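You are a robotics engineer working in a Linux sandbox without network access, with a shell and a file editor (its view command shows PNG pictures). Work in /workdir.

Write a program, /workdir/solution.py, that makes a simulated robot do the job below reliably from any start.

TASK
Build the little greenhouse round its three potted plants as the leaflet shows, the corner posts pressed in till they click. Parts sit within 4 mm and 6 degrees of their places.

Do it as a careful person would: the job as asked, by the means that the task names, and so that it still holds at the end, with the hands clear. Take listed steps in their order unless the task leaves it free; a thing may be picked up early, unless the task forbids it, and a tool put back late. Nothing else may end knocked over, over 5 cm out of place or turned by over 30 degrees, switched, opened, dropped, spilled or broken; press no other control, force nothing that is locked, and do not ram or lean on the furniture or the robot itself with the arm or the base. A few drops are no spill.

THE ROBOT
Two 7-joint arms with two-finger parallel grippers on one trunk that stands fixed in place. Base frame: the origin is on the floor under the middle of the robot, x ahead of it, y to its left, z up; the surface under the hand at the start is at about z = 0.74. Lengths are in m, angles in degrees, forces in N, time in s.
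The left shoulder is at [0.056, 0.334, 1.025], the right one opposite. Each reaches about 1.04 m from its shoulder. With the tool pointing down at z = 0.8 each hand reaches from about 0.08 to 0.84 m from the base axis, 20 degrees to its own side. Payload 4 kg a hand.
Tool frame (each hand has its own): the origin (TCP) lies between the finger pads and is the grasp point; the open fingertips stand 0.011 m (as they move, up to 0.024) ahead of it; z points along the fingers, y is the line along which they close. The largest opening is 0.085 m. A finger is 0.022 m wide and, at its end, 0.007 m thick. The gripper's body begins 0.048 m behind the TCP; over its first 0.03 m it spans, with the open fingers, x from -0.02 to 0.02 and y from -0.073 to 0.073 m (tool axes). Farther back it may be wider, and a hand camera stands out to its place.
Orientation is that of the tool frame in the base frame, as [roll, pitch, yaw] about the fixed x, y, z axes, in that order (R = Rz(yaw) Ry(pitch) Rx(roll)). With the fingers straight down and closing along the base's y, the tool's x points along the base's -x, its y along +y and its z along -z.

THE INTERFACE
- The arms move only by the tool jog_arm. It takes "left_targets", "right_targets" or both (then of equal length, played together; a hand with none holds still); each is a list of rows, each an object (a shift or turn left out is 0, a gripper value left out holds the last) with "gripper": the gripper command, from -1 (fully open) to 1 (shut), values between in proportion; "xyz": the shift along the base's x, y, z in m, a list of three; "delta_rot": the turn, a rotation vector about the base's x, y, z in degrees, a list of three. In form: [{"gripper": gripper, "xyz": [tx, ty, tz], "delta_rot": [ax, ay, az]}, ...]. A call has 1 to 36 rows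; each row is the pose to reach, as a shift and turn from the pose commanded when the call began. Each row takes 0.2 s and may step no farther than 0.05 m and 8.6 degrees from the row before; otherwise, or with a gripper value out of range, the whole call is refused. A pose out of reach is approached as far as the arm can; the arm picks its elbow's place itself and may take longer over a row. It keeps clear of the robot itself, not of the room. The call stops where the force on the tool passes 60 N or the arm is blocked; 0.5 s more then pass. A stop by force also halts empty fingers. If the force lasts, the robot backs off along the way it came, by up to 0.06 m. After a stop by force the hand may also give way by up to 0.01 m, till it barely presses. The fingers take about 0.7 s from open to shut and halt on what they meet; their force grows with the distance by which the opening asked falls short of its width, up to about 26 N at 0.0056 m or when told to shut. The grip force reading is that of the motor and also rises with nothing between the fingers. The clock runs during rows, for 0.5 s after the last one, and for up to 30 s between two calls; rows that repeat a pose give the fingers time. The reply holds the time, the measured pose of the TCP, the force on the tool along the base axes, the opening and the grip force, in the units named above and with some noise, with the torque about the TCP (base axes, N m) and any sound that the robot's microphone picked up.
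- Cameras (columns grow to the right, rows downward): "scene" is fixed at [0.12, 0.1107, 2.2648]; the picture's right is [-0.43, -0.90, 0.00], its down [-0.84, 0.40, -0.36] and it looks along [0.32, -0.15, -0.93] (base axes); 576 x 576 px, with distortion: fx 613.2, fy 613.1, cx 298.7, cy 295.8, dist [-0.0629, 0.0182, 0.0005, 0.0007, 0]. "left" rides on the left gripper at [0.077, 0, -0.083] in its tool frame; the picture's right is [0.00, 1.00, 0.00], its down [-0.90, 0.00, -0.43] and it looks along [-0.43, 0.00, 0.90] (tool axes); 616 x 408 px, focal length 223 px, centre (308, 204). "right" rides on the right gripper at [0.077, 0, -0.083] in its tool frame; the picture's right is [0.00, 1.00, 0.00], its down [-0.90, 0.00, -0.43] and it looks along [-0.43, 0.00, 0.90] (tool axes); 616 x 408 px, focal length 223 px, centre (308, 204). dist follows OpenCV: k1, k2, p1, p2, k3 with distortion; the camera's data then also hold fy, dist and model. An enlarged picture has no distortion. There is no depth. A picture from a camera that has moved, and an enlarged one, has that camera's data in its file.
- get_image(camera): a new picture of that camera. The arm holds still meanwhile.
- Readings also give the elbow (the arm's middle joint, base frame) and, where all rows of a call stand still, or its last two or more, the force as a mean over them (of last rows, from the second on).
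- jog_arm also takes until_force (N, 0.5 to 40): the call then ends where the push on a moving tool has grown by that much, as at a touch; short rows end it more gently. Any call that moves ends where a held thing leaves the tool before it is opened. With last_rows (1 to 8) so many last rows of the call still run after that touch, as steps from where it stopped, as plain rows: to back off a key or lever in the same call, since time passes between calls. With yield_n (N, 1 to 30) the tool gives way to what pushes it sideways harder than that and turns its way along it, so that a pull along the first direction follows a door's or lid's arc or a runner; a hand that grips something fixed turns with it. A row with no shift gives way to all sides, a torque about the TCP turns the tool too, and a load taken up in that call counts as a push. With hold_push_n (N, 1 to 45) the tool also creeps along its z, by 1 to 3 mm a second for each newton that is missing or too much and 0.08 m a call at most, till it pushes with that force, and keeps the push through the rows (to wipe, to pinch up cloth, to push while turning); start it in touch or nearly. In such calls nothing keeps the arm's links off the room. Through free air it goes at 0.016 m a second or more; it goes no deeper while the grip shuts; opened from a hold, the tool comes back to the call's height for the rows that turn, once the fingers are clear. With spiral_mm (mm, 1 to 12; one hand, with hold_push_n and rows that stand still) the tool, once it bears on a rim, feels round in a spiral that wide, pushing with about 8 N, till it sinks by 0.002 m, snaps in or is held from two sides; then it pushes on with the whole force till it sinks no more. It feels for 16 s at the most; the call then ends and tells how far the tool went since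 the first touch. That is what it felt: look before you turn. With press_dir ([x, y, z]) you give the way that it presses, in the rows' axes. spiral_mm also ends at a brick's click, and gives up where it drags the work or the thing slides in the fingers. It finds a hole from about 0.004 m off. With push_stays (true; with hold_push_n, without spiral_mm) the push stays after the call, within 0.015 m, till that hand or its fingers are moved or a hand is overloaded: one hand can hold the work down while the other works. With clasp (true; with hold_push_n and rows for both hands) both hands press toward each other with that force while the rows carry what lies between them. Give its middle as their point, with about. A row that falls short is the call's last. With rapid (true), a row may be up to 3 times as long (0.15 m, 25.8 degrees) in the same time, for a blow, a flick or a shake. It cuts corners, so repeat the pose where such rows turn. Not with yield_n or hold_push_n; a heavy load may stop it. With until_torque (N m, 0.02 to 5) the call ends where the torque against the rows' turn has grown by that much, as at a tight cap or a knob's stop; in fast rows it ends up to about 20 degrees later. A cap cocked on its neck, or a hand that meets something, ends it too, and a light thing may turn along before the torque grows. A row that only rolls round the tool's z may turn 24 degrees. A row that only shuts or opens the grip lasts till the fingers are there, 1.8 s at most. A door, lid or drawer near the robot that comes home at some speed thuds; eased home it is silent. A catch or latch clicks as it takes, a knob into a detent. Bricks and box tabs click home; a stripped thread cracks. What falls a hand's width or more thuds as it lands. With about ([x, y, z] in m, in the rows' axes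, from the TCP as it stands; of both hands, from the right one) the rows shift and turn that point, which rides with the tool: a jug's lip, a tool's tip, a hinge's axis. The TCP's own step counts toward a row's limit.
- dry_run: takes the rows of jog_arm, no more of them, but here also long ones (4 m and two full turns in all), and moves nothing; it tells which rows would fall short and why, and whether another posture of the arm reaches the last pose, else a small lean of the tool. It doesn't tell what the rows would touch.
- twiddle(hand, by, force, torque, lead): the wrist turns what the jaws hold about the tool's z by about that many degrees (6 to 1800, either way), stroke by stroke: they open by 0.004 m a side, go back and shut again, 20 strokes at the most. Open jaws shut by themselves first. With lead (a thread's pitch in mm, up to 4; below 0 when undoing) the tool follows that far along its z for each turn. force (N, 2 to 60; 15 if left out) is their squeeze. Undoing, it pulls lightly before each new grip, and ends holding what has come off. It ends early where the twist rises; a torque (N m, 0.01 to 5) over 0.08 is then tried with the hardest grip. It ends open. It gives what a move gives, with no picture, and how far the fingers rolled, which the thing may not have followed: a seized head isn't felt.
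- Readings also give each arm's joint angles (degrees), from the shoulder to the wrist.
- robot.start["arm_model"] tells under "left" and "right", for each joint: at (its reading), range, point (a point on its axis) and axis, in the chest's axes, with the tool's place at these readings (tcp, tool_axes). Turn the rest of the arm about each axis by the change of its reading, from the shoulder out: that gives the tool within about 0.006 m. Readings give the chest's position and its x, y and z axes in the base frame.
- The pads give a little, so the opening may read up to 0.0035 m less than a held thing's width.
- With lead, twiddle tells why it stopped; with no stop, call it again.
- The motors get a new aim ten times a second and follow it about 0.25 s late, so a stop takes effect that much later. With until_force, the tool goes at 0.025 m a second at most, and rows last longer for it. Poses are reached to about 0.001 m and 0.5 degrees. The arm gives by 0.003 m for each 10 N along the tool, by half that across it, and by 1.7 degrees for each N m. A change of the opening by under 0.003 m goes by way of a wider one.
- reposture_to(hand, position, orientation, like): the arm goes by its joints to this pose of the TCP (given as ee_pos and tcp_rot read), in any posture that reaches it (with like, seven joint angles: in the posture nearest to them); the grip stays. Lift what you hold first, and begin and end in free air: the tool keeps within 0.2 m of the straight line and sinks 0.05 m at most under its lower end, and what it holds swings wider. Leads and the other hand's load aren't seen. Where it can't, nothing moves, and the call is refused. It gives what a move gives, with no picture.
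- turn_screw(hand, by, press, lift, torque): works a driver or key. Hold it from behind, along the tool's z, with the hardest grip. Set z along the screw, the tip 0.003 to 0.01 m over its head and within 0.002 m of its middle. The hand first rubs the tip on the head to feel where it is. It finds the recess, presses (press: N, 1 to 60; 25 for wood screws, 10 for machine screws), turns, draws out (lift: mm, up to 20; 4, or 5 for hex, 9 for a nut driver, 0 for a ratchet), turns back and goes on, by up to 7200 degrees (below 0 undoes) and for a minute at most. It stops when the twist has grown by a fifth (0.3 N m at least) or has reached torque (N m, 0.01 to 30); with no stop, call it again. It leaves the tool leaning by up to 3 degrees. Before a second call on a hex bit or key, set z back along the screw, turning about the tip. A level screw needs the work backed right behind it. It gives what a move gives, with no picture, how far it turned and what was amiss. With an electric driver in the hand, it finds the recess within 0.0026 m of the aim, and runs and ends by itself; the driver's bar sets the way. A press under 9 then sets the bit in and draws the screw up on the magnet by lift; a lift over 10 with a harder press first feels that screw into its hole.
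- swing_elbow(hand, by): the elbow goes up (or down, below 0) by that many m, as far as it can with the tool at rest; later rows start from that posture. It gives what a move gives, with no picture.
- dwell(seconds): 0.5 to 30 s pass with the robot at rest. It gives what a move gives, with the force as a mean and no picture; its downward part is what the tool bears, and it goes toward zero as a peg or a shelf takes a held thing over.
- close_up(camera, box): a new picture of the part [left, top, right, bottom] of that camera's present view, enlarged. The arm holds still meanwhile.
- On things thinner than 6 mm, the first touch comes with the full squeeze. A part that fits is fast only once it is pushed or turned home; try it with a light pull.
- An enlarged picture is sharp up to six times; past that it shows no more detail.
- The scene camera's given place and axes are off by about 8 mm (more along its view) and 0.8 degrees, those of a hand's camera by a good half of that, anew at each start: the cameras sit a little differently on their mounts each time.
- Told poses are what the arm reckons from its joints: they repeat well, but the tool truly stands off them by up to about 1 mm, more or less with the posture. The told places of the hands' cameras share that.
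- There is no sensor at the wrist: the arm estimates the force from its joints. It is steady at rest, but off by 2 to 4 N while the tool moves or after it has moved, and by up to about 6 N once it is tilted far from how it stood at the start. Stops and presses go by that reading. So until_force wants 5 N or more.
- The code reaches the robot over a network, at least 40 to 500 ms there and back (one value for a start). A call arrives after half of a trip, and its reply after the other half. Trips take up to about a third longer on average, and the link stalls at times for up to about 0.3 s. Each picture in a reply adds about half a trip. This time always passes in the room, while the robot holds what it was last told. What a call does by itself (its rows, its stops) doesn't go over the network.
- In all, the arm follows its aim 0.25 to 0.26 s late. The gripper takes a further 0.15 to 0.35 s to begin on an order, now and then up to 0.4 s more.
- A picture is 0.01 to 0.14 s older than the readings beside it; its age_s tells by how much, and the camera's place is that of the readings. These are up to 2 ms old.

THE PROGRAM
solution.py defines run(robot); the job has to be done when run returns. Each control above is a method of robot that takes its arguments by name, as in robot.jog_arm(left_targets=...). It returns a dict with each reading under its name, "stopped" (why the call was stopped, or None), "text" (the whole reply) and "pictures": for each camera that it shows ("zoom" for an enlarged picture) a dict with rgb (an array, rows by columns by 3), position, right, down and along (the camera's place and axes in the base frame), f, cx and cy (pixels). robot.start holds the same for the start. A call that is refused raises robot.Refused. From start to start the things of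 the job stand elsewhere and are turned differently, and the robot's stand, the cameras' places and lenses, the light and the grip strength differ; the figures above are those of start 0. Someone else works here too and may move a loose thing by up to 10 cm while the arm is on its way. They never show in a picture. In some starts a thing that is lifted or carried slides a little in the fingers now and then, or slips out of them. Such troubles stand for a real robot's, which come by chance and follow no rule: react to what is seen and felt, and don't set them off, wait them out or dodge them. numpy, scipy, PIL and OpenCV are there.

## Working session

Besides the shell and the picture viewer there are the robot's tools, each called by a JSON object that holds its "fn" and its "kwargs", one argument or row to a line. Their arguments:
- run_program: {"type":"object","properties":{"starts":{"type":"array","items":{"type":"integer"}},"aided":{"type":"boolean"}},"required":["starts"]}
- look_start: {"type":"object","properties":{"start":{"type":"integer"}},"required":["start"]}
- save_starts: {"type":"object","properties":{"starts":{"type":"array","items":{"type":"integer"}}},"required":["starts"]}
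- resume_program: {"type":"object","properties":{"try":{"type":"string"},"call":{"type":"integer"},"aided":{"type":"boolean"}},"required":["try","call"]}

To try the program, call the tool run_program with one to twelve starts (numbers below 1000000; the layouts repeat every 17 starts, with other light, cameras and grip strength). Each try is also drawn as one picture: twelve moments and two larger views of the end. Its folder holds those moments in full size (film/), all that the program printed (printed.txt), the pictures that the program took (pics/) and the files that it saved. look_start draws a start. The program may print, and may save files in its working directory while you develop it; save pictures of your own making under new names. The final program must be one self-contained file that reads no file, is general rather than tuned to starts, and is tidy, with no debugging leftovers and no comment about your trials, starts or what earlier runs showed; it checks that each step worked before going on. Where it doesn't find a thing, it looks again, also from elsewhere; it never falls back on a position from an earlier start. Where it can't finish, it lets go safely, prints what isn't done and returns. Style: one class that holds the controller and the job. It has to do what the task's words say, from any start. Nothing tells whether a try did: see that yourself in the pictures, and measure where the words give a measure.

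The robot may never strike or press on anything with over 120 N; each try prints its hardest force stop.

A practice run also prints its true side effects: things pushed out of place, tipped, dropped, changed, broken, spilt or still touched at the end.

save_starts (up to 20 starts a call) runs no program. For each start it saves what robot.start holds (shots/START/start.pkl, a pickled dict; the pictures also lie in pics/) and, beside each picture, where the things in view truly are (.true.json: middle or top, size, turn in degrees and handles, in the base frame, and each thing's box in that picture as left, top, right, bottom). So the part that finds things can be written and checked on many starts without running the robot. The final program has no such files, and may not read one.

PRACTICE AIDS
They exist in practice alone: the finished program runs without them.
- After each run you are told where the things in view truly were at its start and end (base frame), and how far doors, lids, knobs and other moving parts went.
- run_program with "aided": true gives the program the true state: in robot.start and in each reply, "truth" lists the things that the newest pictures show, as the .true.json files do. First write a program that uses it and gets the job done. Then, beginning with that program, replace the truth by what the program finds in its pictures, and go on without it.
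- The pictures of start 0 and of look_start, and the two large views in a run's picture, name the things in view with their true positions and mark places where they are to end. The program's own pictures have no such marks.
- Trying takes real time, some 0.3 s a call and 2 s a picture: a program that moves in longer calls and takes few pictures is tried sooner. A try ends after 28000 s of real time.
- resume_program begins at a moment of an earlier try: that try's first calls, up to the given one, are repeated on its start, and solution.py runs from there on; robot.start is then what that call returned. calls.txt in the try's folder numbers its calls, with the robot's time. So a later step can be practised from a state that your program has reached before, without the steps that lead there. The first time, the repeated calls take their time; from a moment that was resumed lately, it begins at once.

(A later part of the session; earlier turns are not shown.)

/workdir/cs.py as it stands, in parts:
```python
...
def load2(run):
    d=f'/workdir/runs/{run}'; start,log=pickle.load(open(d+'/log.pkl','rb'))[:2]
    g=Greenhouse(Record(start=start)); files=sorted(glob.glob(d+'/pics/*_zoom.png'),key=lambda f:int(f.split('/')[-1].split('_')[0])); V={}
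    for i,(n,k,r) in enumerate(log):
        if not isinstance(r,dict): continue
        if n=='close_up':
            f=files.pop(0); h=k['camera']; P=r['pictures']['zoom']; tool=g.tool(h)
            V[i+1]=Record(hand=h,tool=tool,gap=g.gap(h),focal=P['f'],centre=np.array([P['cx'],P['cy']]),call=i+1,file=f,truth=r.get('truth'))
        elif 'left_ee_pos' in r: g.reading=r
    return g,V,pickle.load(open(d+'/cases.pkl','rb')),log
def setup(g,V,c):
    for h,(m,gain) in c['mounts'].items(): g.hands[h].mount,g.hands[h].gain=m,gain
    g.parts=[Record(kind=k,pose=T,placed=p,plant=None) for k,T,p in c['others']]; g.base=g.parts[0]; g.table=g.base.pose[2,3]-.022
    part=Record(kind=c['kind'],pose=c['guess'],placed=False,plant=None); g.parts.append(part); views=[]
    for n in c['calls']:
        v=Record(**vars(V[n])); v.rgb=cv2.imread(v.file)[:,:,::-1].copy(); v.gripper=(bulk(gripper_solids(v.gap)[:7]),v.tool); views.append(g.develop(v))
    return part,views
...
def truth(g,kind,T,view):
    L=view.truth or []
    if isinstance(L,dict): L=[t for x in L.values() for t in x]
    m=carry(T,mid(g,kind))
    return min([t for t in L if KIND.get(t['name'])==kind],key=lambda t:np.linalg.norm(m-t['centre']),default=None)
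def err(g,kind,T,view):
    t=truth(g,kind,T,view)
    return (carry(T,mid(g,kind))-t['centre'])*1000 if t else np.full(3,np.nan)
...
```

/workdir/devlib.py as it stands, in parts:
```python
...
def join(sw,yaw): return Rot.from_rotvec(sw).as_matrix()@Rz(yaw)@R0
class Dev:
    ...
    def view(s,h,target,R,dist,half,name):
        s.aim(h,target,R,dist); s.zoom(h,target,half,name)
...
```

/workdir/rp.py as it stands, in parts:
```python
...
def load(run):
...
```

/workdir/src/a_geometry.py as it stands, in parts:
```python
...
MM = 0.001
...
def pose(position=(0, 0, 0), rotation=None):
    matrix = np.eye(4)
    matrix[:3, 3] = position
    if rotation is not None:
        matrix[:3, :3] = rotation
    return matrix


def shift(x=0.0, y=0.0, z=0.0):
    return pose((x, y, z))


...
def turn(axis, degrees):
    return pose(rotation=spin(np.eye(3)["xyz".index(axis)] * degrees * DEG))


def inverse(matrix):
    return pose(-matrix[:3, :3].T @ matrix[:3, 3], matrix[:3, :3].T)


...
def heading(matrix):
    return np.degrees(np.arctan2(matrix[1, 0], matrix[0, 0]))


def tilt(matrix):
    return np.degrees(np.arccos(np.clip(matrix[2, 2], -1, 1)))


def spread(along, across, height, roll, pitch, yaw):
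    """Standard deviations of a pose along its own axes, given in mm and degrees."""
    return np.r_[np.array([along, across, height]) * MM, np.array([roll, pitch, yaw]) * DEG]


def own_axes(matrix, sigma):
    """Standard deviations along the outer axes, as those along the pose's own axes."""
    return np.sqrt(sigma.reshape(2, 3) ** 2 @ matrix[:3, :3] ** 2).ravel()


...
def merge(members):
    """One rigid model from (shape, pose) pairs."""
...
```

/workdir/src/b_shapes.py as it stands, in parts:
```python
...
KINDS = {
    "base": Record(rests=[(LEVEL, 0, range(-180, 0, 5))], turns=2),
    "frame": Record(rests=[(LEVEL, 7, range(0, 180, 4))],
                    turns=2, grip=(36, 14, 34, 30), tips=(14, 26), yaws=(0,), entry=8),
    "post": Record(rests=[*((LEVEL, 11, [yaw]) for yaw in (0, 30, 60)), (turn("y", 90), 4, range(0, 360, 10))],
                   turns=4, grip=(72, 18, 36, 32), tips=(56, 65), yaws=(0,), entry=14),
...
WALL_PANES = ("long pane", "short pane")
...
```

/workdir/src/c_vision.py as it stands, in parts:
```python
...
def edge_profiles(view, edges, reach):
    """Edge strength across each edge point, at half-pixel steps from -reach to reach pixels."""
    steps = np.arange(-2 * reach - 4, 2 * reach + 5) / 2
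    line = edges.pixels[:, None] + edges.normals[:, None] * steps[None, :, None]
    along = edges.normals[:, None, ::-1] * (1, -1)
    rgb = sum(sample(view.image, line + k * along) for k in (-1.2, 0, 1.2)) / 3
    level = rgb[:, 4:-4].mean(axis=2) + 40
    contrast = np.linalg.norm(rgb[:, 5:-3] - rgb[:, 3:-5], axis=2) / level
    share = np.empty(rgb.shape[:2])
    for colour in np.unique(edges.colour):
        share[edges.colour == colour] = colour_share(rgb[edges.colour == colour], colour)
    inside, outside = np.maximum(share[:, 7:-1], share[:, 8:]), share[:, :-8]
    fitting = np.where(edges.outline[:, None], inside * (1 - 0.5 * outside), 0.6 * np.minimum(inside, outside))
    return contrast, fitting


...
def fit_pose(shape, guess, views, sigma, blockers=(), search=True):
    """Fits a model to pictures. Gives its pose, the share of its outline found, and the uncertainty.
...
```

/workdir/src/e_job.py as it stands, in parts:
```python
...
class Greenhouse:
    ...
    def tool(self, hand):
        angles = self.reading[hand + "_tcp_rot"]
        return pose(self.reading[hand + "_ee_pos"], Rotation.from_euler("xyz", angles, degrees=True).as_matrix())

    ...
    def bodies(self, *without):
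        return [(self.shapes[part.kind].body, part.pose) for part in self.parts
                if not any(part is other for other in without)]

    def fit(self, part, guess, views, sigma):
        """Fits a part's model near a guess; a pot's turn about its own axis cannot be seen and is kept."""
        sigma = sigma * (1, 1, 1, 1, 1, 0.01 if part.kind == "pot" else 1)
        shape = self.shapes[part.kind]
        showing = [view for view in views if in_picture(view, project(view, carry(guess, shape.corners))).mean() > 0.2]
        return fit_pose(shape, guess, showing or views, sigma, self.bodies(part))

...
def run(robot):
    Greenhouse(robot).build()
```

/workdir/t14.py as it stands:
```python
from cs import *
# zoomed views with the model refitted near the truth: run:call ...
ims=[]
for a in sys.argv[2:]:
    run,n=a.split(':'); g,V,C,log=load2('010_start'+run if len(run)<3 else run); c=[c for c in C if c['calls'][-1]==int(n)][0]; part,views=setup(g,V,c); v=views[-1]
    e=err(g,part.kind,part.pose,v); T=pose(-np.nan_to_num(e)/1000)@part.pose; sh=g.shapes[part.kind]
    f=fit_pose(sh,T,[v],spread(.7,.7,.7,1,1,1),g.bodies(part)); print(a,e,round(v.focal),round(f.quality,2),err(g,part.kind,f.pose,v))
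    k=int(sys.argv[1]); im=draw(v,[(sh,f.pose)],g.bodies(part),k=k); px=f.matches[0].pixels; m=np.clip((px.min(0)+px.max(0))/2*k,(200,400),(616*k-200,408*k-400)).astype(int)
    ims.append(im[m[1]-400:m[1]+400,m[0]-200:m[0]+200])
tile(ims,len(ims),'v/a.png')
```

```bash
cd /workdir && python3 - <<'EOF'
p='src/c_vision.py'; s=open(p).read()
a='''    fitting = np.where(edges.outline[:, None], inside * (1 - 0.5 * outside), 0.6 * np.minimum(inside, outside))
'''
b='''    inside = np.maximum(inside, view.lenience)
    fitting = np.where(edges.outline[:, None], inside * (1 - 0.5 * outside),
                       0.6 * np.minimum(inside, np.maximum(outside, view.lenience)))
'''
assert a in s; open(p,'w').write(s.replace(a,b))
for p in ('cs.py',):
    s=open(p).read(); open(p,'w').write(s.replace("call=i+1,file=f,","call=i+1,file=f,lenience=0,"))
s=open('rp.py').read(); open('rp.py','w').write(s.replace("call=i+1,file=f,","call=i+1,file=f,lenience=0,"))
EOF
cat > t19.py <<'EOF'
from cs import *
LEN=[0,.25,.45]
def holdfit(g,part,v,wide):
    hold=inverse(v.tool)@part.pose
    pivot=shift(z=KINDS[part.kind].grip[0]*MM); shape,guess=merge([(g.shapes[part.kind],inverse(pivot))]),part.pose@pivot
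    sigma=np.hypot(own_axes(hold,spread(1.5,.4,1.5,.4,2,.4)),own_axes(guess,spread(0,0,2,0,0,0)))
    if part.kind=='roof pane': sigma=np.hypot(sigma,spread(0,0,0,1.5,1.5,3))
    out=[]
    for slide in range(0,30,5):
        f=fit_pose(shape,shift(z=-slide*MM)@guess,[v],sigma,g.bodies(part)); m=f.matches[0]
        out.append(dict(q=f.quality,s=np.sum(m.weight*np.exp(-(m.offset/1)**2))/max(len(m.weight),20),T=f.pose@inverse(pivot)))
    return out
def one(run):
    g,V,C,log=load2(run); R=[]; last=None
    for c in C:
        part,views=setup(g,V,c); v=views[-1]
        if c['who']!='aim': last=None
        else:
            if c['kind'] in WALL_PANES: continue
            if last is None: last=inverse(v.tool)@part.pose
            part.pose=v.tool@last
        t=truth(g,part.kind,part.pose,v); row=dict(run=run[9:],call=v.call,who=c['who'],kind=c['kind'],n=len(views),e0=err(g,part.kind,part.pose,v),first=c['sigma'] is not None and c['sigma'][0]>.0025,res=[])
        def E(T):
            per=360/KINDS[part.kind].turns
            return np.r_[err(g,part.kind,T,v),(heading(T)-t['yaw']+per/2)%per-per/2 if t and part.kind!='pot' else 0,tilt(T)-t['tilt'] if t else 0]
        for L in LEN:
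            for w in views: w.lenience=L
            if c['who']=='aim': row['res'].append([dict(q=o['q'],s=o['s'],e=E(o['T'])) for o in holdfit(g,part,v,0)])
            else:
                f=max([g.fit(part,part.pose@turn('z',y),views,c['sigma']) for y in c['yaws']],key=lambda f:f.quality); row['res'].append([dict(q=f.quality,s=0,e=E(f.pose))])
        R.append(row)
    return R
if __name__=='__main__':
    from multiprocessing import Pool
    pickle.dump(sum(Pool(2).map(one,[d[5:] for d in sorted(glob.glob('runs/010*'))],1),[]),open('v/ev.pkl','wb'))
EOF
time python3 t19.py; cat > t20.py <<'EOF'
import pickle,numpy as np
np.set_printoptions(precision=1,suppress=True,linewidth=200)
R=pickle.load(open('v/ev.pkl','rb'))
def grp(r): return (r['who']+('1' if r['first'] and r['who']=='take' else '')+('n2' if r['n']==2 else ''),r['kind'])
for k in sorted(set(map(grp,R))):
    rows=[r for r in R if grp(r)==k and np.isfinite(r['e0'][0]) and np.abs(r['e0']).max()<30]; line=f'{k[0]:7} {k[1]:10} {len(rows):3}'
    for i in range(3):
        B=[max(r['res'][i],key=lambda o:o['q']+.12*(o is r['res'][i][0])) for r in rows]; e=np.abs([b['e'] for b in B]); q=np.array([b['q'] for b in B])
        line+=f" | q {q.min():.2f} {np.median(q):.2f} xy {np.hypot(e[:,0],e[:,1]).max():.1f} z {e[:,2].max():4.1f} {np.median(e[:,2]):.1f} r {e[:,3:].max():.1f}"
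    print(line)
EOF
python3 t20.py
```

```text
aim     cap         15 | q 0.70 0.83 xy 2.3 z  7.4 1.9 r 2.9 | q 0.76 0.89 xy 2.3 z  7.3 1.8 r 2.1 | q 0.74 0.89 xy 2.3 z  7.2 1.0 r 2.1
aim     frame       20 | q 0.85 0.95 xy 1.7 z  1.3 0.3 r 0.7 | q 0.85 0.95 xy 1.7 z  1.3 0.3 r 0.7 | q 0.85 0.95 xy 1.7 z  1.3 0.3 r 0.7
aim     post       105 | q 0.41 0.67 xy 2.5 z 20.1 0.9 r 1.9 | q 0.52 0.79 xy 2.5 z 11.9 0.8 r 1.9 | q 0.54 0.81 xy 2.7 z 11.2 0.6 r 1.2
aim     pot         72 | q 0.82 0.91 xy 2.0 z  2.0 0.5 r 1.0 | q 0.85 0.93 xy 2.0 z  2.0 0.5 r 1.0 | q 0.86 0.94 xy 2.0 z  2.0 0.5 r 1.0
aim     roof pane   45 | q 0.85 0.95 xy 1.5 z  2.0 0.5 r 0.9 | q 0.87 0.95 xy 1.5 z  2.0 0.5 r 0.9 | q 0.87 0.95 xy 1.5 z  2.0 0.5 r 0.9
inspect cap          7 | q 0.80 0.89 xy 1.3 z  1.5 1.3 r 1.0 | q 0.80 0.90 xy 1.6 z  1.5 1.3 r 1.0 | q 0.80 0.93 xy 1.3 z  1.5 1.3 r 0.9
inspect frame       10 | q 0.91 0.96 xy 1.8 z  1.0 0.2 r 0.6 | q 0.91 0.97 xy 1.8 z  1.0 0.2 r 0.6 | q 0.90 0.97 xy 1.8 z  1.0 0.2 r 0.6
inspect long pane   22 | q 0.64 0.80 xy 1.9 z  1.0 0.2 r 1.0 | q 0.66 0.93 xy 3.1 z  1.1 0.3 r 1.2 | q 0.66 0.94 xy 3.1 z  1.1 0.3 r 1.6
inspect post        48 | q 0.45 0.80 xy 1.4 z  1.3 0.6 r 1.2 | q 0.45 0.80 xy 1.4 z  1.3 0.6 r 1.2 | q 0.50 0.80 xy 1.4 z  1.3 0.7 r 1.2
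inspect pot         36 | q 0.86 0.94 xy 1.7 z  2.8 0.5 r 0.6 | q 0.89 0.96 xy 1.7 z  2.8 0.5 r 0.6 | q 0.90 0.96 xy 1.7 z  2.8 0.5 r 0.6
inspect roof pane   19 | q 0.75 0.93 xy 1.2 z  1.2 0.3 r 2.4 | q 0.75 0.93 xy 1.7 z  1.2 0.3 r 2.4 | q 0.75 0.93 xy 1.2 z  1.2 0.3 r 2.3
inspect short pane  23 | q 0.71 0.90 xy 1.4 z  1.1 0.1 r 0.7 | q 0.55 0.95 xy 1.4 z  1.1 0.1 r 0.7 | q 0.61 0.95 xy 1.4 z  1.1 0.1 r 0.7
take    cap          8 | q 0.30 0.95 xy 2.4 z  4.4 1.5 r 45.2 | q 0.30 0.95 xy 2.4 z  4.4 1.5 r 45.2 | q 0.38 0.95 xy 2.4 z  4.5 1.4 r 45.2
take    frame       10 | q 0.74 0.94 xy 1.1 z  1.6 0.4 r 0.6 | q 0.89 0.95 xy 1.1 z  1.6 0.4 r 0.6 | q 0.89 0.95 xy 1.1 z  1.6 0.4 r 0.6
take    long pane   29 | q 0.39 0.95 xy 9.2 z  2.3 0.8 r 11.6 | q 0.45 0.95 xy 9.2 z  2.3 0.8 r 11.7 | q 0.45 0.95 xy 9.2 z  2.3 0.8 r 11.6
take    post        48 | q 0.35 0.63 xy 1.7 z  3.0 0.9 r 1.0 | q 0.46 0.65 xy 1.7 z  2.2 0.9 r 0.9 | q 0.52 0.65 xy 1.7 z  3.6 1.0 r 0.9
take    pot         38 | q 0.83 0.96 xy 2.0 z  1.9 0.6 r 0.8 | q 0.91 0.97 xy 2.0 z  1.9 0.6 r 0.8 | q 0.91 0.97 xy 2.0 z  1.9 0.6 r 0.8
take    roof pane   22 | q 0.78 0.95 xy 1.8 z  1.5 0.4 r 0.6 | q 0.81 0.98 xy 1.8 z  1.5 0.4 r 0.6 | q 0.81 0.98 xy 1.9 z  1.5 0.4 r 0.6
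take    short pane  31 | q 0.30 0.87 xy 6.5 z  2.4 0.8 r 1.2 | q 0.68 0.94 xy 6.5 z  2.4 0.8 r 1.2 | q 0.63 0.94 xy 6.5 z  2.5 0.8 r 1.4
take1   cap          8 | q 0.65 0.94 xy 2.3 z  3.0 1.3 r 49.2 | q 0.72 0.94 xy 2.4 z  3.1 1.4 r 49.4 | q 0.78 0.94 xy 2.5 z  3.1 1.5 r 49.2
take1   frame       11 | q 0.82 0.98 xy 1.4 z  1.3 0.3 r 0.7 | q 0.81 0.98 xy 1.4 z  1.3 0.3 r 0.7 | q 0.81 0.98 xy 1.4 z  1.3 0.3 r 0.7
take1   long pane   29 | q 0.59 0.70 xy 7.5 z  2.3 0.8 r 12.2 | q 0.75 0.89 xy 7.4 z  2.3 0.9 r 12.0 | q 0.76 0.95 xy 8.0 z  2.5 0.9 r 11.8
take1   post        48 | q 0.51 0.80 xy 1.8 z  3.6 1.5 r 0.8 | q 0.56 0.82 xy 1.8 z  3.6 1.5 r 0.8 | q 0.56 0.83 xy 1.8 z  3.6 1.5 r 0.8
take1   pot         39 | q 0.84 0.94 xy 1.5 z  2.1 0.9 r 0.8 | q 0.88 0.97 xy 1.5 z  2.1 0.9 r 0.8 | q 0.90 0.97 xy 1.5 z  2.1 0.9 r 0.8
take1   roof pane   22 | q 0.67 0.97 xy 1.4 z  2.7 0.5 r 0.7 | q 0.80 0.97 xy 1.4 z  1.7 0.5 r 0.7 | q 0.80 0.96 xy 1.4 z  1.7 0.5 r 0.7
take1   short pane  32 | q 0.29 0.68 xy 6.4 z  2.3 0.7 r 1.7 | q 0.73 0.92 xy 1.8 z  2.4 0.7 r 1.1 | q 0.83 0.94 xy 1.6 z  2.4 0.7 r 1.0
taken2  cap          7 | q 0.79 0.94 xy 2.3 z  2.6 0.9 r 1.1 | q 0.81 0.95 xy 2.3 z  2.5 0.9 r 1.0 | q 0.81 0.95 xy 2.3 z  2.5 0.9 r 1.0
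taken2  frame       10 | q 0.86 0.95 xy 0.9 z  1.4 0.3 r 0.6 | q 0.87 0.97 xy 0.9 z  1.4 0.3 r 0.6 | q 0.87 0.97 xy 0.9 z  1.4 0.3 r 0.6
taken2  long pane   29 | q 0.51 0.82 xy 8.4 z  2.3 0.7 r 11.9 | q 0.62 0.94 xy 8.4 z  2.3 0.7 r 11.9 | q 0.62 0.94 xy 8.4 z  2.3 0.7 r 11.9
taken2  post        48 | q 0.53 0.69 xy 1.5 z  2.1 0.8 r 0.7 | q 0.53 0.73 xy 1.5 z  2.1 0.8 r 0.7 | q 0.51 0.74 xy 1.5 z  2.3 0.8 r 0.7
taken2  pot         38 | q 0.34 0.93 xy 1.9 z  2.0 0.7 r 0.8 | q 0.52 0.96 xy 1.9 z  2.0 0.7 r 0.8 | q 0.54 0.97 xy 1.9 z  2.0 0.7 r 0.8
taken2  roof pane   22 | q 0.82 0.95 xy 1.7 z  1.5 0.4 r 0.6 | q 0.87 0.96 xy 1.7 z  1.5 0.4 r 0.6 | q 0.87 0.96 xy 1.7 z  1.5 0.4 r 0.6
taken2  short pane  28 | q 0.42 0.74 xy 6.5 z  2.9 0.7 r 1.3 | q 0.73 0.88 xy 6.9 z  2.9 0.7 r 1.3 | q 0.76 0.92 xy 6.9 z  2.9 0.7 r 1.3
real	2m37.540s
user	4m50.706s
sys	0m1.411s
```

```bash
cd /workdir && cat > t21.py <<'EOF'
import pickle,numpy as np
np.set_printoptions(precision=1,suppress=True,linewidth=200)
R=pickle.load(open('v/ev.pkl','rb'))
for kind in ('post','cap','pot','roof pane','frame'):
    rows=[r for r in R if r['who']=='aim' and r['kind']==kind and np.isfinite(r['e0'][0])]; line=f'{kind:9} slid {[round(r["e0"][2]) for r in rows if abs(r["e0"][2])>4]}'
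    for name,f in (('q.12',lambda o,z:o['q']+.12*z),('s0',lambda o,z:o['s']),('s1.1',lambda o,z:o['s']*(1+.1*z)),('s1.25',lambda o,z:o['s']*(1+.25*z))):
        B=[max(r['res'][2],key=lambda o:f(o,o is r['res'][2][0])) for r in rows]; e=np.abs([b['e'] for b in B])
        line+=f" | {name} xy {np.hypot(e[:,0],e[:,1]).max():.1f} z {np.sort(e[:,2])[-3:]} r {e[:,3:].max():.1f}"
    print(line)
for r in R:
    if r['who']=='aim' and r['kind']=='cap': print(r['run'],r['call'],r['e0'],' '.join(f"{o['s']*100:.0f}/{o['e'][2]:.1f}" for o in r['res'][2]))
print([(r['run'],r['call'],r['res'][2][0]['e']) for r in R if r['who']=='take' and r['first'] and r['kind']=='long pane' and np.abs(r['res'][2][0]['e']).max()>2.5])
EOF
python3 t21.py; python3 t14.py 3 11:492 13:642 2:70 7:384
```

```text
post      slid [-12, -13] | q.12 xy 2.7 z [ 3.6 10.4 11.2] r 1.2 | s0 xy 2.7 z [ 2.6 10.4 11.2] r 1.2 | s1.1 xy 2.7 z [ 2.4 10.4 11.2] r 1.2 | s1.25 xy 2.7 z [ 2.4 10.4 11.2] r 1.2
cap       slid [] | q.12 xy 2.3 z [4.9 6.9 7.2] r 2.1 | s0 xy 2.3 z [7.2 7.8 8.3] r 3.1 | s1.1 xy 2.3 z [2.4 6.9 7.2] r 2.1 | s1.25 xy 2.3 z [2.4 2.4 7.2] r 2.1
pot       slid [14, 14, 11, 11] | q.12 xy 2.0 z [1.3 1.9 2. ] r 1.0 | s0 xy 2.0 z [1.4 1.9 2. ] r 1.0 | s1.1 xy 2.0 z [1.2 1.9 2. ] r 1.0 | s1.25 xy 2.0 z [1.2 1.9 2. ] r 1.0
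roof pane slid [] | q.12 xy 1.5 z [1.4 2.  2. ] r 0.9 | s0 xy 1.5 z [1.4 2.  2.1] r 0.9 | s1.1 xy 1.5 z [1.4 2.  2. ] r 0.9 | s1.25 xy 1.5 z [1.4 2.  2. ] r 0.9
frame     slid [4, 5] | q.12 xy 1.7 z [1.1 1.1 1.3] r 0.7 | s0 xy 1.7 z [1.1 1.1 1.3] r 0.7 | s1.1 xy 1.7 z [1.1 1.1 1.3] r 0.7 | s1.25 xy 1.7 z [1.1 1.1 1.3] r 0.7
0 409 [ 0.6 -0.8 -0.4] 34/-0.1 36/-4.4 37/-7.8 17/-15.4 19/-20.0 16/-25.5
0 412 [ 0.4 -0.2 -0.8] 34/-0.7 35/-4.5 37/-8.3 19/-15.9 19/-20.5 20/-25.9
11 489 [0.2 0.5 0.2] 43/0.5 37/-3.3 36/-7.4 27/-13.9 23/-20.1 16/-24.9
11 492 [-0.3  0.4 -0.6] 30/-0.6 30/-4.9 30/-8.6 12/-15.5 14/-20.7 14/-25.5
11 495 [ 0.1  0.7 -0.3] 35/-0.2 33/-4.4 30/-8.7 24/-13.1 13/-20.6 15/-25.7
13 642 [-0.5 -0.1 -2.3] 31/-2.4 35/-6.9 29/-10.0 23/-14.5 9/-22.2 7/-27.2
13 645 [ 0.  -0.3 -2.2] 30/-2.4 33/-6.2 26/-10.5 22/-14.4 9/-22.0 7/-27.3
6 772 [-0.5 -1.5 -2.9] 44/-2.3 39/-6.2 39/-11.7 30/-17.3 25/-22.5 23/-27.6
6 775 [-1.2 -2.1 -3. ] 44/-1.8 38/-6.2 39/-11.8 30/-17.2 25/-22.5 19/-27.9
7 486 [-0.   0.3 -1.7] 40/-0.9 34/-5.7 33/-10.2 28/-14.3 15/-21.9 15/-26.9
7 489 [ 0.2 -0.1 -1. ] 33/-0.9 33/-5.2 32/-9.2 25/-13.6 15/-21.1 16/-26.2
8 446 [-0.4 -0.4  1.8] 32/2.0 32/-2.3 32/-6.0 23/-12.5 20/-17.8 15/-23.0
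8 449 [-0.2 -0.3  0.9] 25/0.8 29/-3.3 31/-7.2 22/-13.7 19/-18.7 18/-24.1
9 474 [ 0.2 -0.3  0.6] 39/0.7 40/-2.9 34/-6.9 16/-14.1 18/-19.6 17/-24.1
9 477 [-0.4 -0.2  1. ] 33/1.0 36/-3.2 33/-7.3 18/-14.0 20/-19.5 19/-24.0
[('13', 325, array([  7.6,  -2.4,  -2.5,  -1.1, -11.8]))]
11:492 [-0.298  0.507 -0.314] 223 0.83 [ 0.352  0.389 -0.159]
13:642 [-0.494 -0.113 -2.294] 223 0.56 [-0.375 -0.536 -0.226]
2:70 [ 0.113 -0.686 -0.945] 508 0.99 [-1.631 -0.25  -0.908]
7:384 [ 0.941  0.627 -0.007] 223 0.51 [ 0.755  0.383 -0.089]
```

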